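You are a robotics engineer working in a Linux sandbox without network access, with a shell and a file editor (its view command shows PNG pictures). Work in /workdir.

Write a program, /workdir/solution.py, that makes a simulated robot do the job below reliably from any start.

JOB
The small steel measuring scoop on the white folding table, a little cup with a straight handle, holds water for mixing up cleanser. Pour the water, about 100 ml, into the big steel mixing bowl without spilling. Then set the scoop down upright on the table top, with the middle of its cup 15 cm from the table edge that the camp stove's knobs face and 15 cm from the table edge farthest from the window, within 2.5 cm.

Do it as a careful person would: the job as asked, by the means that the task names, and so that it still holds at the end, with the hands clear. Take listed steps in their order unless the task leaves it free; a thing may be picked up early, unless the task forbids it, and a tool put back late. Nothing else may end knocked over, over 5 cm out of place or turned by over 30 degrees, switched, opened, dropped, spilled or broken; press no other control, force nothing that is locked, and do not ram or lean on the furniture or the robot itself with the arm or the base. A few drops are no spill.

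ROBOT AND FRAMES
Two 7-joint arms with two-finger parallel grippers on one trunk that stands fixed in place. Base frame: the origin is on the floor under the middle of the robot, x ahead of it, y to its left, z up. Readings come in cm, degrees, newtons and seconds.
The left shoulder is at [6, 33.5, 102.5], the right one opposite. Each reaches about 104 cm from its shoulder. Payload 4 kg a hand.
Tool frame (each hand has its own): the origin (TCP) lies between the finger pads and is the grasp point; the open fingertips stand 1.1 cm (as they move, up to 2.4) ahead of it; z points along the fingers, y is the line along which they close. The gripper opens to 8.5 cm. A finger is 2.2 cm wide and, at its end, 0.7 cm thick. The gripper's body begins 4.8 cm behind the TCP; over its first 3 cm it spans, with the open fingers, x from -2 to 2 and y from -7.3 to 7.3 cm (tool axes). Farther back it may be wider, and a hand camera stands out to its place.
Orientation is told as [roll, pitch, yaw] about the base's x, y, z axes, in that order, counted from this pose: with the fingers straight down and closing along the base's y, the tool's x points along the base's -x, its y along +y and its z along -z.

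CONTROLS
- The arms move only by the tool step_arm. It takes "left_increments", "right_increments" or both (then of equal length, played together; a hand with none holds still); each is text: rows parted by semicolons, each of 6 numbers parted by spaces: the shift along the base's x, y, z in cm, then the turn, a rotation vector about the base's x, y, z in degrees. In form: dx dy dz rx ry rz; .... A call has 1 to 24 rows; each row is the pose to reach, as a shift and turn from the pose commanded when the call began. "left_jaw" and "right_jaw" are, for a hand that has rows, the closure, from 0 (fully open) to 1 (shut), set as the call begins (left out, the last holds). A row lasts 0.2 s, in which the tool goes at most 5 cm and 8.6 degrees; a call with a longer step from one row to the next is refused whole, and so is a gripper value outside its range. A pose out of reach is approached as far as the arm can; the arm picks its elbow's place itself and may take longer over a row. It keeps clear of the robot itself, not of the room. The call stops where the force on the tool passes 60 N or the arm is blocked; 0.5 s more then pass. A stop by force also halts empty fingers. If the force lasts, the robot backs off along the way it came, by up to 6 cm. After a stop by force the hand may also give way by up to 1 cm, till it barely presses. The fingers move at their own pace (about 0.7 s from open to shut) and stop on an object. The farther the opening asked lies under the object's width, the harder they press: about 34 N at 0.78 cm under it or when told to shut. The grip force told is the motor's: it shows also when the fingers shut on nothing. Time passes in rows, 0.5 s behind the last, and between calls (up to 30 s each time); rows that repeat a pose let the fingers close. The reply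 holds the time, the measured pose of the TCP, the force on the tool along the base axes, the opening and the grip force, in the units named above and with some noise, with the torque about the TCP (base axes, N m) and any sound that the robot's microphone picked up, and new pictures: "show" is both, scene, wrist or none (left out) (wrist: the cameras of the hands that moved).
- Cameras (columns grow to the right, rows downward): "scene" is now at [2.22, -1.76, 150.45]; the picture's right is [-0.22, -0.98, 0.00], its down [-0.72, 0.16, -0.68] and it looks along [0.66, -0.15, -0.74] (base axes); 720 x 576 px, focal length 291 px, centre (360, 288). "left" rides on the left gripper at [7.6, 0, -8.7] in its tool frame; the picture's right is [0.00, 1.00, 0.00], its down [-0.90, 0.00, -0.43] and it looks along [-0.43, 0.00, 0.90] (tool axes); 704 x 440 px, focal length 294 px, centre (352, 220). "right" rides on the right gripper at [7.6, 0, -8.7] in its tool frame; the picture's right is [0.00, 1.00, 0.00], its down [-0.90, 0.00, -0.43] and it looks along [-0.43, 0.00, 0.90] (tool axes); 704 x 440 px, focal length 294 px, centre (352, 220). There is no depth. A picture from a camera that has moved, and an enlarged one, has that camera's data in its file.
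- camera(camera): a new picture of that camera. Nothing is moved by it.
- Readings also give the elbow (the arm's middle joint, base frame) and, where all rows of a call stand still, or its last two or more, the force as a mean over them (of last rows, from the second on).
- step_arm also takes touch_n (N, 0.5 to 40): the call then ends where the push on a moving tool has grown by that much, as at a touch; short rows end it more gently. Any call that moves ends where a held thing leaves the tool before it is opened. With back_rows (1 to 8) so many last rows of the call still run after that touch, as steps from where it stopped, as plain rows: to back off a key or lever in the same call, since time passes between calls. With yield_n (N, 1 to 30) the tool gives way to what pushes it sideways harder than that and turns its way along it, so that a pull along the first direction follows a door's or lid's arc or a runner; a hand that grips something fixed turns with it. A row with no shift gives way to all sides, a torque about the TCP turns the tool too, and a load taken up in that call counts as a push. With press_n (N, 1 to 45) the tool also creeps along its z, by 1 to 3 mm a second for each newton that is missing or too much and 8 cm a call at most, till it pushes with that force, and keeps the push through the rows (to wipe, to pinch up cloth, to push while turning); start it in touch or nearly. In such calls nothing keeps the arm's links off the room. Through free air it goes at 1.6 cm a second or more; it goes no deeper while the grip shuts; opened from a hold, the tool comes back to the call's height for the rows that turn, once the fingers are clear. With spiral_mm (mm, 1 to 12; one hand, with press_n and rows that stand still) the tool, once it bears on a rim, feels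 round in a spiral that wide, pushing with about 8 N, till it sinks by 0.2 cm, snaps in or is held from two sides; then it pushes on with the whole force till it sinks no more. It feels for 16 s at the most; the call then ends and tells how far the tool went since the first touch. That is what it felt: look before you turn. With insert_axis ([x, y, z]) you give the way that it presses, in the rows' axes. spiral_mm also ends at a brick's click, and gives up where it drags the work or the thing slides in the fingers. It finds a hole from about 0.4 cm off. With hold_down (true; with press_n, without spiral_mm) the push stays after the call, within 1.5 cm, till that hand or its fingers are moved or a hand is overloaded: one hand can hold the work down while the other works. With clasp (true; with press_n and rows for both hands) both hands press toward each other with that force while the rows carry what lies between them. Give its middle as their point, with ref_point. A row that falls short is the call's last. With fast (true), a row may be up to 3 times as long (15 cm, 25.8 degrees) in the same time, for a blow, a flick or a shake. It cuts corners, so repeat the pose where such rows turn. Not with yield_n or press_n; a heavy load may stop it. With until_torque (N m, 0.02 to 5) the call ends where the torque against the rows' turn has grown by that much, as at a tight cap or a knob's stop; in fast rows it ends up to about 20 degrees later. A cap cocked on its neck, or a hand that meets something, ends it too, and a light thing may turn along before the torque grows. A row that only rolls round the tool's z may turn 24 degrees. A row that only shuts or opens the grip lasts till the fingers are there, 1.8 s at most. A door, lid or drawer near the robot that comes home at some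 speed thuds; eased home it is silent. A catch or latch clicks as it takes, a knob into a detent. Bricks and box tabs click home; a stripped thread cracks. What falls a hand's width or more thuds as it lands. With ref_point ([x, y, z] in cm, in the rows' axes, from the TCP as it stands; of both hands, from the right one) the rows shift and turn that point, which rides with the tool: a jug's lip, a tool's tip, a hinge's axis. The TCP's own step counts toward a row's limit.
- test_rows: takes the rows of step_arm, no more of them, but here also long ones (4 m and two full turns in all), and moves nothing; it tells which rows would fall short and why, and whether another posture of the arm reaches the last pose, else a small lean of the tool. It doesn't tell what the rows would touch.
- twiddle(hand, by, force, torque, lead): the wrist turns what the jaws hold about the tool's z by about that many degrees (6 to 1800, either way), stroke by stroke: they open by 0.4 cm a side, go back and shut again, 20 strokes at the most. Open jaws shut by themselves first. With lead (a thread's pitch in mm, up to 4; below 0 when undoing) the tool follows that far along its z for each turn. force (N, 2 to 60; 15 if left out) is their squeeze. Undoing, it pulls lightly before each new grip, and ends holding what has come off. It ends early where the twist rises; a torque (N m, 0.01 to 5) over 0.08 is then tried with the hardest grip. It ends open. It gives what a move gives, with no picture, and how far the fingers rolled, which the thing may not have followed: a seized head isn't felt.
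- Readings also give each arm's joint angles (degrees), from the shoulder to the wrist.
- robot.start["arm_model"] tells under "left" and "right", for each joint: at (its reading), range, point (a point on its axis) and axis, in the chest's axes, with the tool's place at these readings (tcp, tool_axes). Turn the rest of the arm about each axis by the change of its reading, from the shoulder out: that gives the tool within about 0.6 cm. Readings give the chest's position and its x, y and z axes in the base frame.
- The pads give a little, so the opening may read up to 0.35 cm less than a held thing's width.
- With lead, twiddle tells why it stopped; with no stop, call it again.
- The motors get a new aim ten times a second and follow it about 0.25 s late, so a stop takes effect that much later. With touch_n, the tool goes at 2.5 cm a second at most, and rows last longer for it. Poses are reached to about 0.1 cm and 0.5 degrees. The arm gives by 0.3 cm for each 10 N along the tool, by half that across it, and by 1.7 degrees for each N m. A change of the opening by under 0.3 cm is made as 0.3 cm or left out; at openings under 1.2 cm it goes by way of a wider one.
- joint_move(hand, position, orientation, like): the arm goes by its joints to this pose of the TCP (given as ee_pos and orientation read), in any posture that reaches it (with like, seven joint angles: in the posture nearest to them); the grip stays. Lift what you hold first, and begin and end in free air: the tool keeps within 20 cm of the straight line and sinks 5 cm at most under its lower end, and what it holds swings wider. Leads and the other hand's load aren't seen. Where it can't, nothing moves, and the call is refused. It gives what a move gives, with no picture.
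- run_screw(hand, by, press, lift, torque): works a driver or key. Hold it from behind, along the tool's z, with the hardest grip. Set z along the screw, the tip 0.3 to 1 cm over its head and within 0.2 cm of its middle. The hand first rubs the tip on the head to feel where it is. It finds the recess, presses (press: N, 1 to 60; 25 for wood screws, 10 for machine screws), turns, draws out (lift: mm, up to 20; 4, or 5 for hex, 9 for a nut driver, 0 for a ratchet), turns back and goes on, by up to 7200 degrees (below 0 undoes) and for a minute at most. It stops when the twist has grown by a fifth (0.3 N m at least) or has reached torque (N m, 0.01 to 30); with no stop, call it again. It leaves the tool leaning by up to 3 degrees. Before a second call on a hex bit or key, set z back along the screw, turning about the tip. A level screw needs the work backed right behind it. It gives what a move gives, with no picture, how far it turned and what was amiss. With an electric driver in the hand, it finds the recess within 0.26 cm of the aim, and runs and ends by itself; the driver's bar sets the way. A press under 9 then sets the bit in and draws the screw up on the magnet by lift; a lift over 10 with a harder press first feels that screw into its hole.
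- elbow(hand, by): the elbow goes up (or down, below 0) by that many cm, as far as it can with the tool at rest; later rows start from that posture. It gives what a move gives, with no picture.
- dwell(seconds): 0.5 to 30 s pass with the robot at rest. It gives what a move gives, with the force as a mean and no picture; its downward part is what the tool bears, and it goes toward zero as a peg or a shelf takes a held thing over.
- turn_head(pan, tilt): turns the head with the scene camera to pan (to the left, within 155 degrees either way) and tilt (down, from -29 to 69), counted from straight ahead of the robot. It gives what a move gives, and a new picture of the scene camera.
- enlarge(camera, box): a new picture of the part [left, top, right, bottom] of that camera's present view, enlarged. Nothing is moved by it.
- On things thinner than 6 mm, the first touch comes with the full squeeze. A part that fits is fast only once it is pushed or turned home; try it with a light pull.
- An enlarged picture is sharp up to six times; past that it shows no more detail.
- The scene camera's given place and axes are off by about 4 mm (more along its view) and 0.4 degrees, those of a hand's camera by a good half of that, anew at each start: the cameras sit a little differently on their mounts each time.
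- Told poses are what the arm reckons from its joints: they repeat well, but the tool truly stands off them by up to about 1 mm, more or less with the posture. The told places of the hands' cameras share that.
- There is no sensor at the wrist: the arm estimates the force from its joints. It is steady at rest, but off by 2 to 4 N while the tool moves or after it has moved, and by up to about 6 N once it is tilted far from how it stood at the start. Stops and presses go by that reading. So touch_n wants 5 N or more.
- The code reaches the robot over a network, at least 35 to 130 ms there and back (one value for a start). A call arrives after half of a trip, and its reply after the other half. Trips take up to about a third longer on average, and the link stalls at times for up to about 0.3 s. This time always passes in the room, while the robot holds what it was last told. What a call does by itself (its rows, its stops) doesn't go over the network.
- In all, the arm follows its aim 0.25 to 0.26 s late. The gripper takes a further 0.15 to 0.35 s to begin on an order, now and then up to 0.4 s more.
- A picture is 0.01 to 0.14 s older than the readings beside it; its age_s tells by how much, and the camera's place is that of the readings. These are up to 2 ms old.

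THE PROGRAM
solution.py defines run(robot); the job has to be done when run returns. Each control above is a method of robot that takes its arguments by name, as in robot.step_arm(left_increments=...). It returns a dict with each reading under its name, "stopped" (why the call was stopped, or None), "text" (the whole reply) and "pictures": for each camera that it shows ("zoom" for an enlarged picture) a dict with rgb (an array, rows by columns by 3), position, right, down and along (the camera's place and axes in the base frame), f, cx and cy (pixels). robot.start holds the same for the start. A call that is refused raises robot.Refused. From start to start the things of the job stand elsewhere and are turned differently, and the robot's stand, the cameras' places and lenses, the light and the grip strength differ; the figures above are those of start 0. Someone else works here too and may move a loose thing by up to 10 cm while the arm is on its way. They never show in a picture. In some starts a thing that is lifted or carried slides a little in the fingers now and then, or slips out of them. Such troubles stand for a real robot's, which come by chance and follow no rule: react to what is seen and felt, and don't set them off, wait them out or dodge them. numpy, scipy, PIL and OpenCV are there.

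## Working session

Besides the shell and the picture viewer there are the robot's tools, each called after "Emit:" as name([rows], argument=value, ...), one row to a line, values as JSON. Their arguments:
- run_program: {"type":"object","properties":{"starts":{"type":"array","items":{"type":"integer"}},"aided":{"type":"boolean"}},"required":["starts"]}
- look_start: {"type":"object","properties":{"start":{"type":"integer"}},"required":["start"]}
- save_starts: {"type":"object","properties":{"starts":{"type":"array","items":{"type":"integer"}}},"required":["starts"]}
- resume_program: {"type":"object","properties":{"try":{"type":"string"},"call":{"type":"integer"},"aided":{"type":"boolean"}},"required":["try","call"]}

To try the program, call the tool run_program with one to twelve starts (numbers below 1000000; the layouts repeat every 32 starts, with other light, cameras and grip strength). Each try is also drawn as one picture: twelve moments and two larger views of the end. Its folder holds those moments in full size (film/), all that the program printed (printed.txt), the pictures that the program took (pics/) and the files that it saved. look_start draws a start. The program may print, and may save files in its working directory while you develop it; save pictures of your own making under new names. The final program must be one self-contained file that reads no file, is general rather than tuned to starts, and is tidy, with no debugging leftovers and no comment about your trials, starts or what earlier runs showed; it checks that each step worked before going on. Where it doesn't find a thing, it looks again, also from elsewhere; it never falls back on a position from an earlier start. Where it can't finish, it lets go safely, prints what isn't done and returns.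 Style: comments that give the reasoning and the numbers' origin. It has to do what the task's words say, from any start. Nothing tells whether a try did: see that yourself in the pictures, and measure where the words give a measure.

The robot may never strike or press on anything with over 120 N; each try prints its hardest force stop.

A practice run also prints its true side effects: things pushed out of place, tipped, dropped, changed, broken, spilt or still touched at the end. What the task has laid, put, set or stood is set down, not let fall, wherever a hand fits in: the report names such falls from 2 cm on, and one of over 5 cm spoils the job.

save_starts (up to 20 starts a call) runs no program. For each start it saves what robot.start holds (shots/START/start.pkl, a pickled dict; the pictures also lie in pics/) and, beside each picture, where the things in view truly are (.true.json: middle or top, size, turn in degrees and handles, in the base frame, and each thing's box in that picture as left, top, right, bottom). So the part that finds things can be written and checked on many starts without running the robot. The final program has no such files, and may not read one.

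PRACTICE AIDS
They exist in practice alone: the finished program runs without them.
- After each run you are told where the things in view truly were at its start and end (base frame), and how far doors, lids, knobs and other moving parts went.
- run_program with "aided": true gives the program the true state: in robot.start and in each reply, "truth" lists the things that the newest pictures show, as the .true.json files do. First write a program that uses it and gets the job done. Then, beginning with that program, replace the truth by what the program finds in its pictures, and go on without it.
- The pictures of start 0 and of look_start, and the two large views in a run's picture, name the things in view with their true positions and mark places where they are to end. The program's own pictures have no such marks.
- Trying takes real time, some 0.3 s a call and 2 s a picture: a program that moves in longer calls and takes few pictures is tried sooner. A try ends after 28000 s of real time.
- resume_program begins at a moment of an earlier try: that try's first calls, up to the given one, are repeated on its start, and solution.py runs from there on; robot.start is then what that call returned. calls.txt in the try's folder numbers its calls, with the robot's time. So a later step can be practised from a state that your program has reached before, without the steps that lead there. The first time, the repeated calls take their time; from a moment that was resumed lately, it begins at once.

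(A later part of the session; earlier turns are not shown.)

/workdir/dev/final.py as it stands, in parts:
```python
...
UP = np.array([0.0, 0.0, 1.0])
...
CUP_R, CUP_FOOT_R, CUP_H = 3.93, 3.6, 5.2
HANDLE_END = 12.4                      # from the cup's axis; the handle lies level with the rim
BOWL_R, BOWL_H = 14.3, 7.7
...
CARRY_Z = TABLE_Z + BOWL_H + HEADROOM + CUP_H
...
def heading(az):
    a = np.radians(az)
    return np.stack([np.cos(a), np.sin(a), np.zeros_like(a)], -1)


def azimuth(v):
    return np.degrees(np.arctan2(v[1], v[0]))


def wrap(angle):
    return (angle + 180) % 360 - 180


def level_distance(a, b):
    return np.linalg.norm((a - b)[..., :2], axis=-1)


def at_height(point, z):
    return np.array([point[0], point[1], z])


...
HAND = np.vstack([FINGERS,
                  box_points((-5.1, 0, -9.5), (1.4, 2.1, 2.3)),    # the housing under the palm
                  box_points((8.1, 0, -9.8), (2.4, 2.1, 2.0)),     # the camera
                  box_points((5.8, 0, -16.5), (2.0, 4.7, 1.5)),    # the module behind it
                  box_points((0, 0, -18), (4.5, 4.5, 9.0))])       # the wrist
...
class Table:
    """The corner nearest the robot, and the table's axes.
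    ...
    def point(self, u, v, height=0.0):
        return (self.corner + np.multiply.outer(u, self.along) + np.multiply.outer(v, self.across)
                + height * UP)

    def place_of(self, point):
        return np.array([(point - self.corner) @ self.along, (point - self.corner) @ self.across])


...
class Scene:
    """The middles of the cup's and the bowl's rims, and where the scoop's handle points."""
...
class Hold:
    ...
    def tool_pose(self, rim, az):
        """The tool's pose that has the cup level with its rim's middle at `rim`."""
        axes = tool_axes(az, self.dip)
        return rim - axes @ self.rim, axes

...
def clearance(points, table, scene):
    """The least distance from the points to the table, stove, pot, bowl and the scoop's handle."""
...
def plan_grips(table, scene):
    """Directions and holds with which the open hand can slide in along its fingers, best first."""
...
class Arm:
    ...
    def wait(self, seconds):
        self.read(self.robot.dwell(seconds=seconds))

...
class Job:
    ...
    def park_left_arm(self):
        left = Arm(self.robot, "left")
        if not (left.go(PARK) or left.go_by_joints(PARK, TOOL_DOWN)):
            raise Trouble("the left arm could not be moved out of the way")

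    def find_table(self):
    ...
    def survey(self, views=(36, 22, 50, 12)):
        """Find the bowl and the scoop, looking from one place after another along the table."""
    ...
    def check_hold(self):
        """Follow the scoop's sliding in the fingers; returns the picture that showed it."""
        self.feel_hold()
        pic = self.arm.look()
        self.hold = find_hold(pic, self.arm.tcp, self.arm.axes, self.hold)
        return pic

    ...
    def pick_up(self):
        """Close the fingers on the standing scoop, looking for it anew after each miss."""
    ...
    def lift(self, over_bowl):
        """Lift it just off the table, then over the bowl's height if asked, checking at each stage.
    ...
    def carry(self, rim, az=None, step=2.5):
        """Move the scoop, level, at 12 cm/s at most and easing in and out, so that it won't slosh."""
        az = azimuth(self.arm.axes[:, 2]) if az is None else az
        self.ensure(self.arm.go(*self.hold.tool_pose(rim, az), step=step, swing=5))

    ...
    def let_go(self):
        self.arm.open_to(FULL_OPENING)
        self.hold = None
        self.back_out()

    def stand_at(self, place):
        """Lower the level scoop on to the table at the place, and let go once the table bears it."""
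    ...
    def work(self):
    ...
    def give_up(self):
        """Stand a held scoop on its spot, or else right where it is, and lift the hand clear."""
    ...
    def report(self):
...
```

Emit:
run_program(starts=[104,75,76,77,78,79,80,83,96,97,98,99], aided=true)

```text
start 104: the program ran to its end; ended at 119 s after 70 calls; force stops 0; side effects: none; picture: runs/029_start104/film.png
truly, at the start (base frame, cm): measuring cup middle [71.4, 9.2, 76.6], turned 135.0 degrees; steel mixing bowl middle [82.7, -24.4, 77.9], turned -45.0 degrees; berry skin middle [52.7, -2.3, 74.2], turned -5.0 degrees; glass pot lid middle [79.4, 30.9, 103.9], turned -97.0 degrees
truly, at the end (base frame, cm): measuring cup middle [52.4, 14.4, 76.6], turned 95.0 degrees; steel mixing bowl middle [82.7, -24.4, 77.9], turned -45.0 degrees; berry skin middle [52.7, -2.3, 74.2], turned -5.0 degrees; igniter button middle [78.5, 9.2, 79.2], slid to -0.0 (shut 0.0, open 0.6); left burner knob middle [71.8, 15.4, 78.8], turned to 0.0 degrees (shut 0.0, open 160.0)
truly, parts that move: igniter button slides from 0 (shut) to 6 (open) mm: -0 at the start, -0 to -0 on the way, -0 at the end; right burner knob turns from 0 (shut) to 160 (open) degrees: 0 at the start, 0 to 0 on the way, 0 at the end; left burner knob turns from 0 (shut) to 160 (open) degrees: 0 at the start, 0 to 0 on the way, 0 at the end; right wind shield turns from 90 (shut) to 0 (open) degrees: 0 at the start, 0 to 0 on the way, 0 at the end; stove lid turns from 0 (shut) to 90 (open) degrees: 90 at the start, 90 to 90 on the way, 90 at the end; left wind shield turns from 90 (shut) to 0 (open) degrees: 0 at the start, 0 to 0 on the way, 0 at the end
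The scoop stands 14.8 cm from the knobs' edge and 15.1 cm from the edge farthest from the window.
The scoop slipped out of the fingers 1 time(s); water may have been spilt.
The water is in the bowl.

start 75: the program ran to its end; ended at 92 s after 49 calls; force stops 0; side effects: none; picture: runs/029_start75/film.png
truly, at the start (base frame, cm): measuring cup middle [52.4, 12.6, 76.6], turned 135.0 degrees; steel mixing bowl middle [75.5, -17.2, 77.9], turned -50.0 degrees; glass pot lid middle [75.9, 34.5, 103.9], turned -97.0 degrees; stock pot middle [75.9, 34.3, 92.0], turned -45.0 degrees; left burner knob middle [68.3, 19.0, 78.8], turned to 0.0 degrees (shut 0.0, open 160.0); left wind shield middle [66.0, 50.9, 90.1], turned to 0.0 degrees (shut 90.0, open 0.0); berry skin middle [49.1, 1.3, 74.2], turned -5.0 degrees; igniter button middle [74.9, 12.7, 79.2], slid to -0.0 (shut 0.0, open 0.6); stove grate middle [82.9, 27.4, 81.4], turned -45.0 degrees; camp stove middle [83.3, 26.8, 78.6], turned -45.0 degrees
truly, at the end (base frame, cm): measuring cup middle [48.6, 18.5, 76.6], turned 99.0 degrees; steel mixing bowl middle [75.5, -17.2, 77.9], turned -50.0 degrees; berry skin middle [49.1, 1.3, 74.2], turned -5.0 degrees; igniter button middle [74.9, 12.7, 79.2], slid to -0.0 (shut 0.0, open 0.6); left burner knob middle [68.3, 19.0, 78.8], turned to 0.0 degrees (shut 0.0, open 160.0)
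truly, parts that move: left burner knob turns from 0 (shut) to 160 (open) degrees: 0 at the start, 0 to 0 on the way, 0 at the end; left wind shield turns from 90 (shut) to 0 (open) degrees: 0 at the start, 0 to 0 on the way, 0 at the end; igniter button slides from 0 (shut) to 6 (open) mm: -0 at the start, -0 to -0 on the way, -0 at the end; right burner knob turns from 0 (shut) to 160 (open) degrees: 0 at the start, 0 to 0 on the way, 0 at the end; right wind shield turns from 90 (shut) to 0 (open) degrees: 0 at the start, 0 to 0 on the way, 0 at the end
The scoop stands 15.3 cm from the knobs' edge and 14.9 cm from the edge farthest from the window.
The water is in the bowl.

start 76: the program ran to its end; ended at 92 s after 49 calls; force stops 0; side effects: none; picture: runs/029_start76/film.png
truly, at the start (base frame, cm): measuring cup middle [70.7, 2.0, 76.6], turned 135.0 degrees; steel mixing bowl middle [86.2, -20.8, 77.9], turned -45.0 degrees
truly, at the end (base frame, cm): measuring cup middle [51.9, 13.1, 76.6], turned -162.0 degrees; steel mixing bowl middle [86.2, -20.8, 77.9], turned -45.0 degrees; berry skin middle [56.2, 1.3, 74.2], turned -5.0 degrees; igniter button middle [82.0, 12.7, 79.2], slid to -0.0 (shut 0.0, open 0.6); left burner knob middle [75.4, 19.0, 78.8], turned to 0.0 degrees (shut 0.0, open 160.0)
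truly, parts that move: igniter button slides from 0 (shut) to 6 (open) mm: -0 at the start, -0 to -0 on the way, -0 at the end; right burner knob turns from 0 (shut) to 160 (open) degrees: 0 at the start, 0 to 0 on the way, 0 at the end; left burner knob turns from 0 (shut) to 160 (open) degrees: 0 at the start, 0 to 0 on the way, 0 at the end; right wind shield turns from 90 (shut) to 0 (open) degrees: 0 at the start, 0 to 0 on the way, 0 at the end; left wind shield turns from 90 (shut) to 0 (open) degrees: 0 at the start, 0 to 0 on the way, 0 at the end
The scoop stands 15.3 cm from the knobs' edge and 14.7 cm from the edge farthest from the window.
The water is in the bowl.

start 77: the program ran to its end; ended at 91 s after 49 calls; force stops 0; side effects: none; picture: runs/029_start77/film.png
truly, at the start (base frame, cm): measuring cup middle [58.8, -0.4, 76.6], turned 135.0 degrees; steel mixing bowl middle [79.1, -13.8, 77.9], turned -45.0 degrees; berry skin middle [49.1, 8.3, 74.2], turned -5.0 degrees; left burner knob middle [68.3, 26.0, 78.8], turned to 0.0 degrees (shut 0.0, open 160.0); glass pot lid middle [75.9, 41.5, 103.9], turned -97.0 degrees; igniter button middle [74.9, 19.8, 79.2], slid to -0.0 (shut 0.0, open 0.6)
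truly, at the end (base frame, cm): measuring cup middle [45.6, 19.2, 76.6], turned -154.0 degrees; steel mixing bowl middle [79.1, -13.8, 77.9], turned -45.0 degrees; berry skin middle [49.1, 8.3, 74.2], turned -5.0 degrees; igniter button middle [74.9, 19.8, 79.2], slid to -0.0 (shut 0.0, open 0.6); left burner knob middle [68.3, 26.0, 78.8], turned to 0.0 degrees (shut 0.0, open 160.0)
truly, parts that move: left burner knob turns from 0 (shut) to 160 (open) degrees: 0 at the start, 0 to 0 on the way, 0 at the end; igniter button slides from 0 (shut) to 6 (open) mm: -0 at the start, -0 to -0 on the way, -0 at the end; right burner knob turns from 0 (shut) to 160 (open) degrees: 0 at the start, 0 to 0 on the way, 0 at the end; right wind shield turns from 90 (shut) to 0 (open) degrees: 0 at the start, 0 to 0 on the way, 0 at the end; left wind shield turns from 90 (shut) to 0 (open) degrees: 0 at the start, 0 to 0 on the way, 0 at the end
The scoop stands 15.1 cm from the knobs' edge and 15.1 cm from the edge farthest from the window.
The water is in the bowl.

start 78: the program ran to its end; ended at 92 s after 49 calls; force stops 0; side effects: none; picture: runs/029_start78/film.png
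truly, at the start (base frame, cm): measuring cup middle [60.4, 13.0, 76.6], turned 135.0 degrees; steel mixing bowl middle [72.9, -11.5, 77.9], turned 134.0 degrees; glass pot lid middle [72.3, 38.0, 103.9], turned -97.0 degrees; berry skin middle [45.6, 4.8, 74.2], turned -5.0 degrees; left burner knob middle [64.8, 22.5, 78.8], turned to 0.0 degrees (shut 0.0, open 160.0); stock pot middle [72.4, 37.8, 92.0], turned -45.0 degrees; igniter button middle [71.4, 16.3, 79.2], slid to -0.0 (shut 0.0, open 0.6)
truly, at the end (base frame, cm): measuring cup middle [41.6, 15.8, 76.6], turned -152.0 degrees; steel mixing bowl middle [72.9, -11.5, 77.9], turned 134.0 degrees; berry skin middle [45.6, 4.8, 74.2], turned -5.0 degrees; left wind shield middle [62.5, 54.4, 90.1], turned to 0.0 degrees (shut 90.0, open 0.0); igniter button middle [71.4, 16.3, 79.2], slid to -0.0 (shut 0.0, open 0.6); left burner knob middle [64.8, 22.5, 78.8], turned to 0.0 degrees (shut 0.0, open 160.0)
truly, parts that move: left burner knob turns from 0 (shut) to 160 (open) degrees: 0 at the start, 0 to 0 on the way, 0 at the end; igniter button slides from 0 (shut) to 6 (open) mm: -0 at the start, -0 to -0 on the way, -0 at the end; left wind shield turns from 90 (shut) to 0 (open) degrees: 0 at the start, 0 to 0 on the way, 0 at the end; right burner knob turns from 0 (shut) to 160 (open) degrees: 0 at the start, 0 to 0 on the way, 0 at the end; right wind shield turns from 90 (shut) to 0 (open) degrees: 0 at the start, 0 to 0 on the way, 0 at the end
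The scoop stands 15.0 cm from the knobs' edge and 14.8 cm from the edge farthest from the window.
The water is in the bowl.

start 79: the program ran to its end; ended at 94 s after 49 calls; force stops 0; side effects: none; picture: runs/029_start79/film.png
truly, at the start (base frame, cm): measuring cup middle [70.6, 1.7, 76.6], turned 135.0 degrees; steel mixing bowl middle [86.2, -20.8, 77.9], turned -45.0 degrees
truly, at the end (base frame, cm): measuring cup middle [52.3, 12.7, 76.6], turned -162.0 degrees; steel mixing bowl middle [86.2, -20.8, 77.9], turned -45.0 degrees; berry skin middle [56.2, 1.3, 74.2], turned -5.0 degrees; igniter button middle [82.0, 12.7, 79.2], slid to -0.0 (shut 0.0, open 0.6); left burner knob middle [75.4, 19.0, 78.8], turned to 0.0 degrees (shut 0.0, open 160.0)
truly, parts that move: igniter button slides from 0 (shut) to 6 (open) mm: -0 at the start, -0 to -0 on the way, -0 at the end; right burner knob turns from 0 (shut) to 160 (open) degrees: 0 at the start, 0 to 0 on the way, 0 at the end; left burner knob turns from 0 (shut) to 160 (open) degrees: 0 at the start, 0 to 0 on the way, 0 at the end; right wind shield turns from 90 (shut) to 0 (open) degrees: 0 at the start, 0 to 0 on the way, 0 at the end; left wind shield turns from 90 (shut) to 0 (open) degrees: 0 at the start, 0 to 0 on the way, 0 at the end
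The scoop stands 15.0 cm from the knobs' edge and 14.9 cm from the edge farthest from the window.
The water is in the bowl.

start 80: the program ran to its end; ended at 94 s after 48 calls; force stops 0; side effects: none; picture: runs/029_start80/film.png
truly, at the start (base frame, cm): measuring cup middle [56.7, 0.6, 76.6], turned 135.0 degrees; steel mixing bowl middle [79.1, -20.8, 77.9], turned -45.0 degrees; glass pot lid middle [75.9, 34.5, 103.9], turned -97.0 degrees; berry skin middle [49.1, 1.3, 74.2], turned -5.0 degrees; left burner knob middle [68.3, 19.0, 78.8], turned to 0.0 degrees (shut 0.0, open 160.0); stock pot middle [75.9, 34.3, 92.0], turned -45.0 degrees; igniter button middle [74.9, 12.7, 79.2], slid to -0.0 (shut 0.0, open 0.6)
truly, at the end (base frame, cm): measuring cup middle [45.3, 12.4, 76.6], turned -158.0 degrees; steel mixing bowl middle [79.1, -20.8, 77.9], turned -45.0 degrees; berry skin middle [49.1, 1.3, 74.2], turned -5.0 degrees; igniter button middle [74.9, 12.7, 79.2], slid to -0.0 (shut 0.0, open 0.6); left burner knob middle [68.3, 19.0, 78.8], turned to 0.0 degrees (shut 0.0, open 160.0)
truly, parts that move: left burner knob turns from 0 (shut) to 160 (open) degrees: 0 at the start, 0 to 0 on the way, 0 at the end; igniter button slides from 0 (shut) to 6 (open) mm: -0 at the start, -0 to -0 on the way, -0 at the end; right burner knob turns from 0 (shut) to 160 (open) degrees: 0 at the start, 0 to 0 on the way, 0 at the end; right wind shield turns from 90 (shut) to 0 (open) degrees: 0 at the start, 0 to 0 on the way, 0 at the end; left wind shield turns from 90 (shut) to 0 (open) degrees: 0 at the start, 0 to 0 on the way, 0 at the end
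The scoop stands 14.9 cm from the knobs' edge and 15.0 cm from the edge farthest from the window.
The water is in the bowl.

start 83: the program ran to its end; ended at 121 s after 74 calls; force stops 0; side effects: none; picture: runs/029_start83/film.png
truly, at the start (base frame, cm): measuring cup middle [57.0, 10.6, 76.6], turned 135.0 degrees; steel mixing bowl middle [79.1, -20.9, 77.9], turned -45.0 degrees; glass pot lid middle [75.9, 34.4, 103.9], turned -97.0 degrees; left burner knob middle [68.3, 18.9, 78.8], turned to 0.0 degrees (shut 0.0, open 160.0); berry skin middle [49.1, 1.3, 74.2], turned -5.0 degrees; stock pot middle [75.9, 34.3, 92.0], turned -45.0 degrees; left wind shield middle [66.1, 50.9, 90.1], turned to 0.0 degrees (shut 90.0, open 0.0)
truly, at the end (base frame, cm): measuring cup middle [48.5, 18.3, 76.6], turned 100.0 degrees; steel mixing bowl middle [79.1, -20.9, 77.9], turned -45.0 degrees; berry skin middle [49.1, 1.3, 74.2], turned -5.0 degrees; igniter button middle [74.9, 12.7, 79.2], slid to -0.0 (shut 0.0, open 0.6); left burner knob middle [68.3, 18.9, 78.8], turned to 0.0 degrees (shut 0.0, open 160.0)
truly, parts that move: left burner knob turns from 0 (shut) to 160 (open) degrees: 0 at the start, 0 to 0 on the way, 0 at the end; left wind shield turns from 90 (shut) to 0 (open) degrees: 0 at the start, 0 to 0 on the way, 0 at the end; igniter button slides from 0 (shut) to 6 (open) mm: -0 at the start, -0 to -0 on the way, -0 at the end; right burner knob turns from 0 (shut) to 160 (open) degrees: 0 at the start, 0 to 0 on the way, 0 at the end; right wind shield turns from 90 (shut) to 0 (open) degrees: 0 at the start, 0 to 0 on the way, 0 at the end
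The scoop stands 15.2 cm from the knobs' edge and 14.9 cm from the edge farthest from the window.
The water is in the bowl.

start 96: the program ran to its end; ended at 92 s after 49 calls; force stops 0; side effects: none; picture: runs/029_start96/film.png
truly, at the start (base frame, cm): measuring cup middle [63.3, 1.6, 76.6], turned 135.0 degrees; steel mixing bowl middle [79.1, -20.8, 77.9], turned -45.0 degrees; berry skin middle [49.1, 1.3, 74.2], turned -5.0 degrees; glass pot lid middle [75.9, 34.5, 103.9], turned -97.0 degrees; left burner knob middle [68.3, 19.0, 78.8], turned to 0.0 degrees (shut 0.0, open 160.0); stock pot middle [75.9, 34.3, 92.0], turned -45.0 degrees; igniter button middle [74.9, 12.7, 79.2], slid to -0.0 (shut 0.0, open 0.6)
truly, at the end (base frame, cm): measuring cup middle [45.1, 12.6, 76.6], turned -156.0 degrees; steel mixing bowl middle [79.1, -20.8, 77.9], turned -45.0 degrees; berry skin middle [49.1, 1.3, 74.2], turned -5.0 degrees; berry skin middle [46.6, 0.1, 74.0], turned -4.0 degrees; igniter button middle [74.9, 12.7, 79.2], slid to -0.0 (shut 0.0, open 0.6); left burner knob middle [68.3, 19.0, 78.8], turned to 0.0 degrees (shut 0.0, open 160.0)
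truly, parts that move: left burner knob turns from 0 (shut) to 160 (open) degrees: 0 at the start, 0 to 0 on the way, 0 at the end; igniter button slides from 0 (shut) to 6 (open) mm: -0 at the start, -0 to -0 on the way, -0 at the end; right burner knob turns from 0 (shut) to 160 (open) degrees: 0 at the start, 0 to 0 on the way, 0 at the end; right wind shield turns from 90 (shut) to 0 (open) degrees: 0 at the start, 0 to 0 on the way, 0 at the end; left wind shield turns from 90 (shut) to 0 (open) degrees: 0 at the start, 0 to 0 on the way, 0 at the end
The scoop stands 15.2 cm from the knobs' edge and 14.9 cm from the edge farthest from the window.
The water is in the bowl.

start 97: the program ran to its end; ended at 97 s after 49 calls; force stops 0; side effects: none; picture: runs/029_start97/film.png
truly, at the start (base frame, cm): measuring cup middle [64.5, 10.4, 76.6], turned 135.0 degrees; steel mixing bowl middle [84.2, -19.7, 77.9], turned 49.0 degrees; berry skin middle [52.7, -2.3, 74.2], turned -5.0 degrees; glass pot lid middle [79.4, 30.9, 103.9], turned -97.0 degrees; left burner knob middle [71.8, 15.4, 78.8], turned to 0.0 degrees (shut 0.0, open 160.0); stock pot middle [79.4, 30.7, 92.0], turned -45.0 degrees
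truly, at the end (base frame, cm): measuring cup middle [52.1, 15.0, 76.6], turned 95.0 degrees; steel mixing bowl middle [84.2, -19.7, 77.9], turned 49.0 degrees; berry skin middle [52.7, -2.3, 74.2], turned -5.0 degrees; igniter button middle [78.5, 9.2, 79.2], slid to -0.0 (shut 0.0, open 0.6); left burner knob middle [71.8, 15.4, 78.8], turned to 0.0 degrees (shut 0.0, open 160.0)
truly, parts that move: left burner knob turns from 0 (shut) to 160 (open) degrees: 0 at the start, 0 to 0 on the way, 0 at the end; igniter button slides from 0 (shut) to 6 (open) mm: -0 at the start, -0 to -0 on the way, -0 at the end; right burner knob turns from 0 (shut) to 160 (open) degrees: 0 at the start, 0 to 0 on the way, 0 at the end; right wind shield turns from 90 (shut) to 0 (open) degrees: 0 at the start, 0 to 0 on the way, 0 at the end; left wind shield turns from 90 (shut) to 0 (open) degrees: 0 at the start, 0 to 0 on the way, 0 at the end; stove lid turns from 0 (shut) to 90 (open) degrees: 90 at the start, 90 to 90 on the way, 90 at the end
The scoop stands 15.1 cm from the knobs' edge and 14.7 cm from the edge farthest from the window.
The water is in the bowl.

start 98: the program ran to its end; ended at 88 s after 48 calls; force stops 0; side effects: none; picture: runs/029_start98/film.png
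truly, at the start (base frame, cm): measuring cup middle [39.4, 14.5, 76.6], turned 135.0 degrees; steel mixing bowl middle [72.1, -11.3, 77.9], turned -35.0 degrees; glass pot lid middle [72.3, 38.0, 103.9], turned -97.0 degrees; stock pot middle [72.4, 37.8, 92.0], turned -45.0 degrees; left burner knob middle [64.8, 22.5, 78.8], turned to 0.0 degrees (shut 0.0, open 160.0); left wind shield middle [62.5, 54.4, 90.1], turned to 0.0 degrees (shut 90.0, open 0.0); berry skin middle [45.6, 4.8, 74.2], turned -5.0 degrees; igniter button middle [71.4, 16.3, 79.2], slid to -0.0 (shut 0.0, open 0.6); stove grate middle [79.4, 30.9, 81.4], turned -45.0 degrees; camp stove middle [79.7, 30.3, 78.6], turned -45.0 degrees
truly, at the end (base frame, cm): measuring cup middle [44.8, 21.8, 76.6], turned 102.0 degrees; steel mixing bowl middle [72.1, -11.3, 77.9], turned -35.0 degrees; berry skin middle [45.6, 4.8, 74.2], turned -5.0 degrees; left wind shield middle [62.5, 54.4, 90.1], turned to 0.0 degrees (shut 90.0, open 0.0); igniter button middle [71.4, 16.3, 79.2], slid to -0.0 (shut 0.0, open 0.6); left burner knob middle [64.8, 22.5, 78.8], turned to 0.0 degrees (shut 0.0, open 160.0)
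truly, parts that move: left burner knob turns from 0 (shut) to 160 (open) degrees: 0 at the start, 0 to 0 on the way, 0 at the end; left wind shield turns from 90 (shut) to 0 (open) degrees: 0 at the start, 0 to 0 on the way, 0 at the end; igniter button slides from 0 (shut) to 6 (open) mm: -0 at the start, -0 to -0 on the way, -0 at the end; right burner knob turns from 0 (shut) to 160 (open) degrees: 0 at the start, 0 to 0 on the way, 0 at the end; right wind shield turns from 90 (shut) to 0 (open) degrees: 0 at the start, 0 to 0 on the way, 0 at the end
The scoop stands 15.2 cm from the knobs' edge and 15.0 cm from the edge farthest from the window.
The water is in the bowl.

start 99: the program ran to its end; ended at 93 s after 50 calls; force stops 0; side effects: none; picture: runs/029_start99/film.png
truly, at the start (base frame, cm): measuring cup middle [51.7, 10.5, 76.6], turned 135.0 degrees; steel mixing bowl middle [79.1, -20.8, 77.9], turned -45.0 degrees; glass pot lid middle [75.9, 34.5, 103.9], turned -97.0 degrees; berry skin middle [49.1, 1.3, 74.2], turned -5.0 degrees; left burner knob middle [68.3, 19.0, 78.8], turned to 0.0 degrees (shut 0.0, open 160.0); stock pot middle [75.9, 34.3, 92.0], turned -45.0 degrees
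truly, at the end (base frame, cm): measuring cup middle [48.6, 18.1, 76.6], turned 99.0 degrees; steel mixing bowl middle [79.1, -20.8, 77.9], turned -45.0 degrees; berry skin middle [49.1, 1.3, 74.2], turned -5.0 degrees; igniter button middle [74.9, 12.7, 79.2], slid to -0.0 (shut 0.0, open 0.6); left burner knob middle [68.3, 19.0, 78.8], turned to 0.0 degrees (shut 0.0, open 160.0)
truly, parts that move: left burner knob turns from 0 (shut) to 160 (open) degrees: 0 at the start, 0 to 0 on the way, 0 at the end; igniter button slides from 0 (shut) to 6 (open) mm: -0 at the start, -0 to -0 on the way, -0 at the end; right burner knob turns from 0 (shut) to 160 (open) degrees: 0 at the start, 0 to 0 on the way, 0 at the end; left wind shield turns from 90 (shut) to 0 (open) degrees: 0 at the start, 0 to 0 on the way, 0 at the end; right wind shield turns from 90 (shut) to 0 (open) degrees: 0 at the start, 0 to 0 on the way, 0 at the end
The scoop stands 15.0 cm from the knobs' edge and 15.0 cm from the edge farthest from the window.
The water is in the bowl.
```

```bash
cd /workdir; python3 dev/an.py 029
```

```text
029_start104 t 118.8 goal err 0.5 tilt 0 slide (5.3, 0) grip (55, 59) |  14.8  15.1  The scoop slipped out of the fingers 1 time(s); water may have been spilt. The water is in the bowl. 
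     20 do_round/lift/carry STOP stopped in row 10 (right hand): the held thing left the tool; the commanded pose is now th
029_start75 t 91.2 goal err 0.2 tilt 0 slide (0.8, -1) grip (64, 48) |  15.3  14.9  The water is in the bowl. 
029_start76 t 90.8 goal err 0.7 tilt 0 slide (0.2, 2) grip (64, 155) |  15.3  14.7  The water is in the bowl. 
029_start77 t 89.7 goal err 0.1 tilt 0 slide (0.2, 1) grip (64, 155) |  15.1  15.1  The water is in the bowl. 
029_start78 t 90.7 goal err 0.6 tilt 0 slide (0.4, -1) grip (64, 154) |  15.0  14.8  The water is in the bowl. 
029_start79 t 92.7 goal err 0.3 tilt 0 slide (0.2, -1) grip (64, 154) |  15.0  14.9  The water is in the bowl. 
029_start80 t 93.2 goal err 0.3 tilt 0 slide (0.2, -1) grip (63, 154) |  14.9  15.0  The water is in the bowl. 
029_start83 t 120.6 goal err 0.3 tilt 0 slide (1.9, 0) grip (63, 49) |  15.2  14.9  The water is in the bowl. 
029_start96 t 91.1 goal err 0.5 tilt 0 slide (0.1, 2) grip (63, 155) |  15.2  14.9  The water is in the bowl. 
029_start97 t 96.2 goal err 0.5 tilt 0 slide (0.2, -1) grip (59, 48) |  15.1  14.7  The water is in the bowl. 
029_start98 t 87.6 goal err 0.3 tilt 0 slide (0.1, 2) grip (64, 50) |  15.2  15.0  The water is in the bowl. 
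029_start99 t 92.3 goal err 0.4 tilt 0 slide (0.6, -1) grip (63, 49) |  15.0  15.0  The water is in the bowl. 
```

```bash
cd /workdir; python3 dev/an.py 029_start104 v | cut -c1-200 | sed -n 13,45p;  python3 dev/an.py 029_start83 v | cut -c1-200 | sed -n 14,45p
```

```text
12 camera do_round/pick_up/slide_in 20.1 [73.8  3.7 81.3] w 8.52 ([71.4, 9.2, 76.6], 0, 74.0) None 
13 step_a do_round/pick_up/slide_in 21.2 [73.8  3.8 81.3] w 8.52 ([71.4, 9.2, 76.6], 0, 74.0) None 
14 step_a do_round/pick_up/slide_in 24.5 [74.5  6.9 76.8] w 8.52 ([71.4, 9.2, 76.6], 0, 74.0) None 
15 camera do_round/pick_up/slide_in 24.5 [74.5  6.9 76.8] w 8.52 ([71.4, 9.2, 76.6], 0, 74.0) None 
16 step_a do_round/pick_up/tighten 26.3 [74.5  6.9 76.9] w 7.92 ([71.4, 9.3, 76.6], 0, 74.0) ([0.9, 0.0, -2.2], 55) 
17 camera do_round/pick_up/check_hold 26.3 [74.5  6.9 76.9] w 7.92 ([71.4, 9.3, 76.6], 0, 74.0) ([0.9, 0.0, -2.2], 55) 
18 step_a do_round/lift/carry 28.2 [74.6  6.9 78.4] w 7.92 ([71.4, 9.3, 78.2], 1, 75.5) ([0.9, 0.0, -2.1], 54) 
19 camera do_round/lift/check_hold 28.2 [74.6  6.9 78.4] w 7.92 ([71.4, 9.3, 78.2], 1, 75.5) ([0.9, 0.0, -2.1], 54) 
20 step_a do_round/lift/carry 30.8 [74.5  6.8 82.1] w 7.32 ([71.6, 9.5, 76.6], 0, 74.0) ([0.9, 0.0, -2.0], 54) stopped in row 10 (right hand)
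21 dwell do_round/lift/carry/ensure 31.9 [74.5  6.8 82.1] w 7.32 ([71.6, 9.5, 76.6], 0, 74.0) ([0.9, 0.0, -2.0], 54) 
22 step_a do_round/lift/carry/ensure/feel_hold/tighten 33.0 [74.5  6.8 82.1] w 7.0 ([71.6, 9.5, 76.6], 0, 74.0) ([0.9, 0.0, -2.0], 54) 
23 step_a let_go 34.6 [74.5  6.8 82.1] w 8.52 ([71.6, 9.5, 76.6], 0, 74.0) ([0.9, 0.0, -2.0], 54) 
24 step_a let_go/back_out 37.3 [73.2  1.6 89.4] w 8.52 ([71.6, 9.5, 76.6], 0, 74.0) None 
25 step_a survey/go_overlook 38.9 [73.2  1.7 99. ] w 8.52 ([71.6, 9.5, 76.6], 0, 74.0) None 
26 joint_ survey/go_overlook 41.4 [ 55.   -8.9 111. ] w 8.52 ([71.6, 9.5, 76.6], 0, 74.0) None 
27 camera survey 41.4 [ 55.   -8.9 111. ] w 8.52 ([71.6, 9.5, 76.6], 0, 74.0) None 
28 enlarg survey 41.4 [ 55.   -8.9 111. ] w 8.52 ([71.6, 9.5, 76.6], 0, 74.0) None 
29 enlarg survey 41.4 [ 55.   -8.9 111. ] w 8.52 ([71.6, 9.5, 76.6], 0, 74.0) None 
30 test_r do_round/pick_up/slide_in/choose_grip 41.4 [ 55.   -8.9 111. ] w 8.52 ([71.6, 9.5, 76.6], 0, 74.0) None 
31 step_a do_round/pick_up/slide_in 45.5 [73.2  1.9 90.1] w 8.52 ([71.6, 9.5, 76.6], 0, 74.0) None 
32 camera do_round/pick_up/slide_in 45.5 [73.2  1.9 90.1] w 8.52 ([71.6, 9.5, 76.6], 0, 74.0) None 
33 step_a do_round/pick_up/slide_in 48.1 [73.8  3.8 81.3] w 8.52 ([71.6, 9.5, 76.6], 0, 74.0) None 
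34 camera do_round/pick_up/slide_in 48.1 [73.8  3.8 81.3] w 8.52 ([71.6, 9.5, 76.6], 0, 74.0) None 
35 step_a do_round/pick_up/slide_in 49.2 [73.8  4.  81.4] w 8.52 ([71.6, 9.5, 76.6], 0, 74.0) None 
36 step_a do_round/pick_up/slide_in 52.5 [74.6  6.9 76.8] w 8.52 ([71.6, 9.5, 76.6], 0, 74.0) None 
37 camera do_round/pick_up/slide_in 52.5 [74.6  6.9 76.8] w 8.52 ([71.6, 9.5, 76.6], 0, 74.0) None 
38 step_a do_round/pick_up/tighten 54.4 [74.5  6.9 76.8] w 7.84 ([71.6, 9.5, 76.6], 0, 74.0) ([1.0, 0.1, -2.1], 53) 
39 camera do_round/pick_up/check_hold 54.4 [74.5  6.9 76.8] w 7.84 ([71.6, 9.5, 76.6], 0, 74.0) ([1.0, 0.1, -2.1], 53) 
40 step_a do_round/lift/carry 56.3 [74.6  7.1 78.3] w 7.84 ([71.6, 9.6, 78.1], 2, 75.3) ([1.0, 0.1, -2.0], 53) 
41 camera do_round/lift/check_hold 56.3 [74.6  7.1 78.3] w 7.84 ([71.6, 9.6, 78.1], 2, 75.2) ([1.0, 0.1, -2.0], 53) 
42 step_a do_round/lift/carry 61.2 [74.5  7.  86.8] w 7.84 ([71.6, 9.6, 86.6], 2, 83.7) ([0.9, 0.1, -2.0], 53) 
43 camera do_round/lift/check_hold 61.2 [74.5  7.  86.8] w 7.84 ([71.6, 9.6, 86.6], 2, 83.7) ([0.9, 0.1, -2.0], 53) 
44 step_a do_round/pour/go_over_bowl/carry 66.7 [ 74.8 -25.4  86.6] w 7.84 ([76.0, -21.8, 86.4], 3, 83.5) ([1.0, 0.1, -2.0], 53) 
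13 step_a do_round/pick_up/slide_in 22.1 [59.8  5.4 81.8] w 8.51 ([57.0, 10.6, 76.6], 0, 74.0) None 
14 step_a do_round/pick_up/slide_in 25.4 [60.   7.8 76.8] w 8.51 ([57.0, 10.6, 76.6], 0, 74.0) None 
15 camera do_round/pick_up/slide_in 25.4 [60.   7.8 76.8] w 8.51 ([57.0, 10.6, 76.6], 0, 74.0) None 
16 step_a do_round/pick_up/tighten 27.5 [60.   7.8 76.8] w 7.75 ([57.0, 10.6, 76.6], 0, 74.0) ([1.1, -0.0, -2.5], 63) 
17 camera do_round/pick_up/check_hold 27.5 [60.   7.8 76.8] w 7.75 ([57.0, 10.6, 76.6], 0, 74.0) ([1.1, -0.0, -2.5], 63) 
18 step_a do_round/lift/carry 30.1 [60.   7.9 78.5] w 7.75 ([56.9, 10.3, 76.6], 0, 74.0) ([1.1, -0.0, -2.4], 63) 
19 camera do_round/lift/check_hold 30.1 [60.   7.9 78.5] w 7.75 ([56.9, 10.3, 76.6], 0, 74.0) ([1.1, -0.0, -2.4], 63) 
20 step_a do_round/lift/stand_at/carry 31.4 [60.   8.1 78.5] w 7.75 ([56.9, 10.5, 76.6], 0, 74.0) ([0.0, -0.0, -1.0], 61) 
21 camera do_round/lift/stand_at/check_hold 31.4 [60.   8.1 78.5] w 7.75 ([56.9, 10.5, 76.6], 0, 74.0) ([0.0, -0.0, -1.0], 61) 
22 step_a do_round/lift/stand_at/carry 32.7 [60.   8.3 78.4] w 7.75 ([56.9, 10.6, 76.6], 0, 74.0) ([0.0, -0.0, -1.0], 60) 
23 camera do_round/lift/stand_at/check_hold 32.7 [60.   8.3 78.4] w 7.75 ([56.9, 10.6, 76.6], 0, 74.0) ([0.0, -0.0, -1.0], 60) 
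24 step_a do_round/lift/stand_at 34.8 [60.   8.3 78.4] w 7.75 ([56.9, 10.6, 76.6], 0, 74.0) ([0.0, -0.0, -1.0], 59) stopped in row 6 (right hand):
25 step_a do_round/lift/stand_at/let_go 36.3 [60.1  8.2 78.4] w 8.51 ([56.9, 10.6, 76.6], 0, 74.0) ([0.0, -0.0, -1.0], 59) 
26 step_a do_round/lift/stand_at/let_go/back_out 39.1 [59.6  3.7 86.2] w 8.51 ([56.9, 10.6, 76.6], 0, 74.0) None 
27 step_a survey/go_overlook 41.1 [59.6  3.8 99.1] w 8.51 ([56.9, 10.6, 76.6], 0, 74.0) None 
28 joint_ survey/go_overlook 43.9 [ 51.2  -5.  110.9] w 8.51 ([56.9, 10.6, 76.6], 0, 74.0) None 
29 camera survey 43.9 [ 51.2  -5.  110.9] w 8.51 ([56.9, 10.6, 76.6], 0, 74.0) None 
30 enlarg survey 43.9 [ 51.2  -5.  110.9] w 8.51 ([56.9, 10.6, 76.6], 0, 74.0) None 
31 enlarg survey 43.9 [ 51.2  -5.  110.9] w 8.51 ([56.9, 10.6, 76.6], 0, 74.0) None 
32 test_r do_round/pick_up/slide_in/choose_grip 43.9 [ 51.2  -5.  110.9] w 8.51 ([56.9, 10.6, 76.6], 0, 74.0) None 
33 step_a do_round/pick_up/slide_in 47.6 [59.7  4.2 90.9] w 8.51 ([56.9, 10.6, 76.6], 0, 74.0) None 
34 camera do_round/pick_up/slide_in 47.6 [59.7  4.2 90.9] w 8.51 ([56.9, 10.6, 76.6], 0, 74.0) None 
35 step_a do_round/pick_up/slide_in 50.2 [59.8  5.6 81.8] w 8.51 ([56.9, 10.6, 76.6], 0, 74.0) None 
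36 camera do_round/pick_up/slide_in 50.2 [59.8  5.6 81.8] w 8.51 ([56.9, 10.6, 76.6], 0, 74.0) None 
37 step_a do_round/pick_up/slide_in 51.4 [59.8  5.4 81.8] w 8.51 ([56.9, 10.6, 76.6], 0, 74.0) None 
38 step_a do_round/pick_up/slide_in 54.7 [59.9  7.8 76.8] w 8.51 ([56.9, 10.6, 76.6], 0, 74.0) None 
39 camera do_round/pick_up/slide_in 54.7 [59.9  7.8 76.8] w 8.51 ([56.9, 10.6, 76.6], 0, 74.0) None 
40 step_a do_round/pick_up/tighten 56.6 [60.   7.8 76.9] w 7.73 ([56.9, 10.5, 76.6], 0, 74.0) ([1.0, -0.0, -2.5], 64) 
41 camera do_round/pick_up/check_hold 56.6 [60.   7.8 76.9] w 7.73 ([56.9, 10.5, 76.6], 0, 74.0) ([1.0, -0.0, -2.5], 64) 
42 step_a do_round/lift/carry 58.5 [60.   7.9 78.3] w 7.73 ([56.9, 10.7, 78.1], 2, 75.2) ([1.0, -0.0, -2.3], 63) 
43 camera do_round/lift/check_hold 58.5 [60.   7.9 78.3] w 7.73 ([56.9, 10.7, 78.1], 2, 75.2) ([1.0, -0.0, -2.3], 63) 
44 step_a do_round/lift/carry 63.5 [59.9  8.  86.5] w 7.73 ([56.8, 10.7, 86.3], 2, 83.4) ([1.0, -0.0, -2.3], 63) 
```

View /workdir/runs/029_start104/film.png

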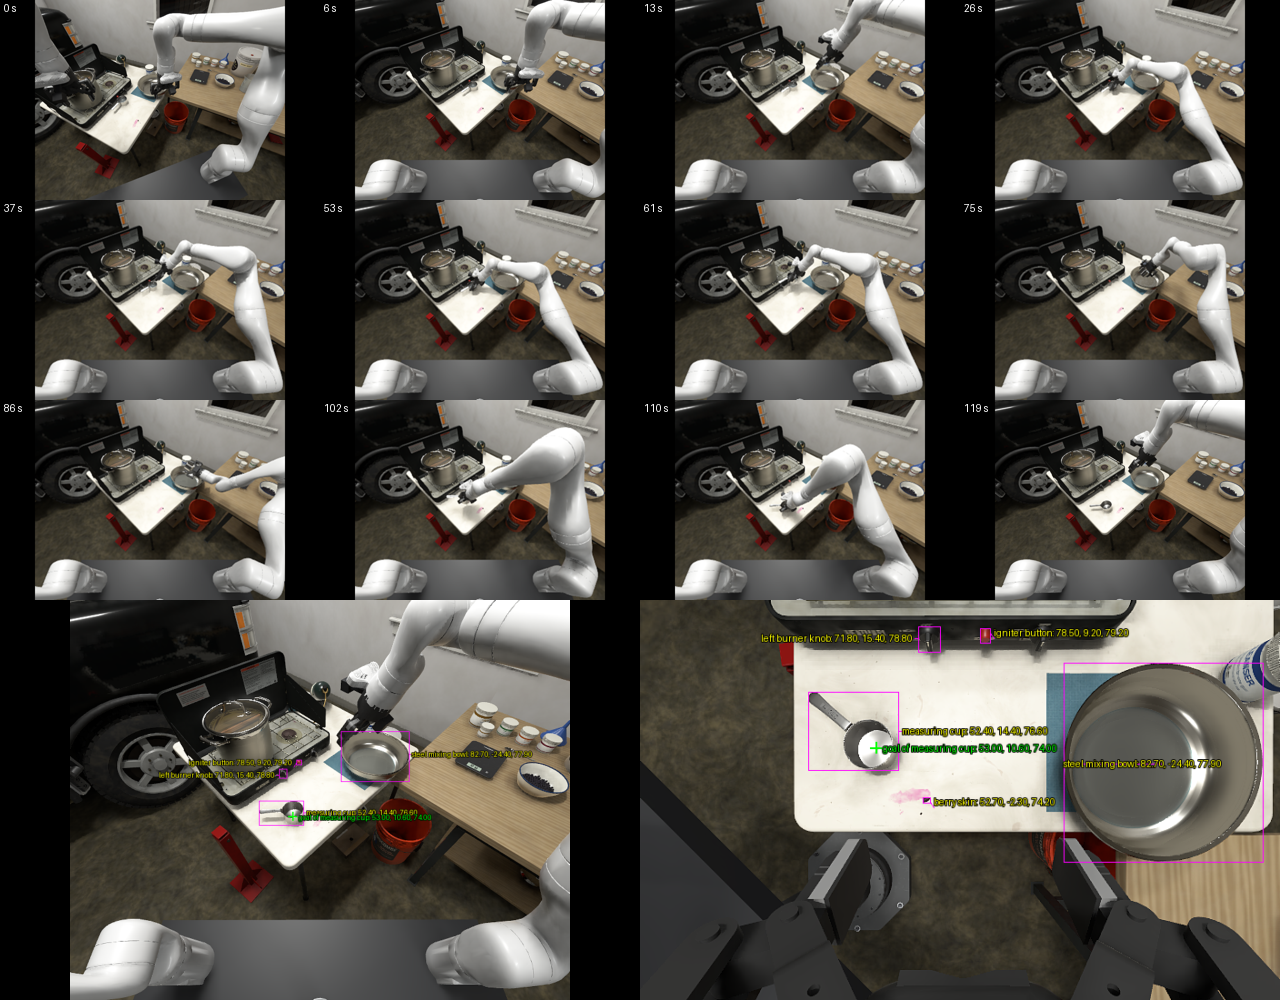

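```bash
cd /workdir; cat > dev/turnwrap.py <<'EOF'

# ---- dev only: first stand the scoop somewhere else, turned, then do the job from scratch
_run0=run
def run(robot):
    seed=int(abs(robot.start['right_ee_pos'][0]*1000+robot.start['right_ee_pos'][1]*7777)+robot.start['pictures']['scene']['rgb'][100:110,100:110].sum())
    rng=np.random.default_rng(seed)
    job=Job(robot); job.park_left_arm(); job.find_table(); job.survey()
    want=TARGETS[seed%len(TARGETS)]+rng.uniform(-15,15)
    for _ in range(200):
        u,v=rng.uniform(14,40),rng.uniform(7,22); p=job.table.point(u,v); e=p+HANDLE_END*heading(want)
        if min(level_distance(p,job.scene.bowl)-4,level_distance(e,job.scene.bowl))>BOWL_R+1 and job.table.place_of(e)[1]<29: break
    try:
        for _ in range(4):
            d=wrap(want-job.scene.handle)
            if abs(d)<10: break
            job.pick_up()
            if not job.lift(True): job.survey(); continue
            az=azimuth(job.arm.axes[:,2]); mid=job.table.point(20,13)
            to=np.clip(az+d,-40,100); last=abs(to-az-d)<10
            place=p if last else mid
            job.carry(at_height(place,CARRY_Z),to); job.check_hold(); job.stand_at(place); job.survey()
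    except (Trouble,Dropped) as why: print('SETUP',repr(why)); job.let_go(); job.survey()
    print('SETUP want',round(want),'got',job.scene.handle,np.round(job.table.place_of(job.scene.cup)))
    job=Job(robot); job.arm.wait(0.5)
    try:
        job.find_table(); job.survey(); job.park_left_arm=job.find_table=lambda:None; job.work()
    except (Trouble, robot.Refused) as why:
        print("Stopped:", why); job.give_up()
    job.report()
EOF
(cat dev/final.py; echo "TARGETS=[-90,-45,0,45,90,180,225]"; cat dev/turnwrap.py dev/wrap.py) > solution.py
cat > dev/t9.py <<'EOF'
import sys,numpy as np; sys.path.insert(0,'dev')
from final import *
from multiprocessing import Pool
t=Table(np.array([28.3,14.2,74]),-45.,33.,34.2)
def one(a):
    (u,v),hd=a; sc=Scene(t.point(u,v,CUP_H),hd,t.point(60.,12.,BOWL_H))
    e=sc.cup+HANDLE_END*heading(hd)
    if level_distance(e,sc.bowl)<14 or t.place_of(e)[1]>31: return '        .       '
    P=plan_grips(t,sc)
    if not P: return '      none      '
    az,h=P[0]; tcp,axes=h.tool_pose(sc.cup,az); g=clearance(tcp+(HAND-np.array([0,1,2,4,7,11])[:,None,None]*UP)@axes.T,t,sc)
    return f'{az:4.0f}/{h.dip}/{h.handle:4.0f} {g:3.1f}'
U=[(15.,15.),(25.,8.),(25.,24.),(33.,26.),(38.,16.),(41.,5.),(40.,23.)]; V=np.arange(-180,180,20.)
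with Pool(2) as p: R=p.map(one,[(u,v) for v in V for u in U])
print('     '+''.join(f'{str(u):16s}' for u in U))
for i,v in enumerate(V): print(f'{v:4.0f} '+''.join(R[i*len(U):(i+1)*len(U)]))
EOF
python3 dev/t9.py
```

```text
     (15.0, 15.0)    (25.0, 8.0)     (25.0, 24.0)    (33.0, 26.0)    (38.0, 16.0)    (41.0, 5.0)     (40.0, 23.0)    
-180   25/65/ 155 1.5  25/65/ 155 1.5  25/65/ 155 1.5  25/65/ 155 1.5  15/65/ 165 1.3  20/65/ 160 1.4  20/65/ 160 1.2
-160   45/65/ 155 1.5  40/65/ 160 1.4  40/65/ 160 1.4  35/65/ 165 1.4  15/65/-175 1.3  20/65/-180 1.4  20/65/-180 1.2
-140   50/65/ 170 1.4  40/65/-180 1.4  40/65/-180 1.4  35/65/-175 1.4  15/65/-155 1.3  20/65/-160 1.4  20/65/-160 1.2
-120   50/65/-170 1.4  40/65/-160 1.4  40/65/-160 1.4  35/65/-155 1.5  30/65/-150 0.8  25/70/-145 0.8  25/70/-145 0.8
-100   55/65/-155 1.5  55/65/-155 1.5  55/65/-155 1.5  55/65/-155 1.5  85/80/ 175 1.1 -35/70/ -65 0.4        .       
 -80   75/65/-155 1.5  75/65/-155 1.5  75/65/-155 1.5  75/60/-155 1.1        .        -30/65/ -50 1.3        .       
 -60   95/65/-155 1.5  95/65/-155 1.5  95/65/-155 1.5   0/65/ -60 0.6        .               .               .       
 -40  110/75/-150 1.2  10/65/ -50 1.3  10/65/ -50 1.3  15/65/ -55 0.9        .               .         10/65/ -50 1.3
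 -20   30/65/ -50 1.3  30/65/ -50 1.3  30/65/ -50 1.3        .         15/65/ -35 1.3        .         20/65/ -40 1.2
   0   50/65/ -50 1.3  40/65/ -40 1.8        .               .        -35/65/  35 1.8        .               .       
  20  -20/65/  40 1.8 -20/65/  40 1.8        .               .        -20/65/  40 1.8 -20/65/  40 1.8        .       
  40    0/65/  40 1.8   0/65/  40 1.8        .               .          0/65/  40 1.8   0/65/  40 1.8        .       
  60   20/65/  40 1.8  20/65/  40 1.8        .               .         15/65/  45 1.3  20/65/  40 1.5        .       
  80   40/65/  40 1.8  40/65/  40 1.8        .               .         25/65/  55 0.9  25/65/  55 1.0        .       
 100   50/65/  50 1.3  50/65/  50 1.3        .               .         40/65/  60 0.6 -35/85/ 135 0.3  35/70/  65 0.4
 120   70/65/  50 1.3  70/65/  50 1.3  70/65/  50 1.3  70/60/  50 1.2 -35/65/ 155 1.5 -35/65/ 155 1.5  65/70/  55 0.9
 140   90/65/  50 1.3  90/65/  50 1.3  90/60/  50 1.2  80/55/  60 0.5 -15/65/ 155 1.5 -15/65/ 155 1.5 -15/65/ 155 1.5
 160    5/65/ 155 1.5   5/65/ 155 1.5   5/65/ 155 1.5  15/65/ 145 0.6   5/65/ 155 1.5   5/65/ 155 1.5   5/65/ 155 1.4
```

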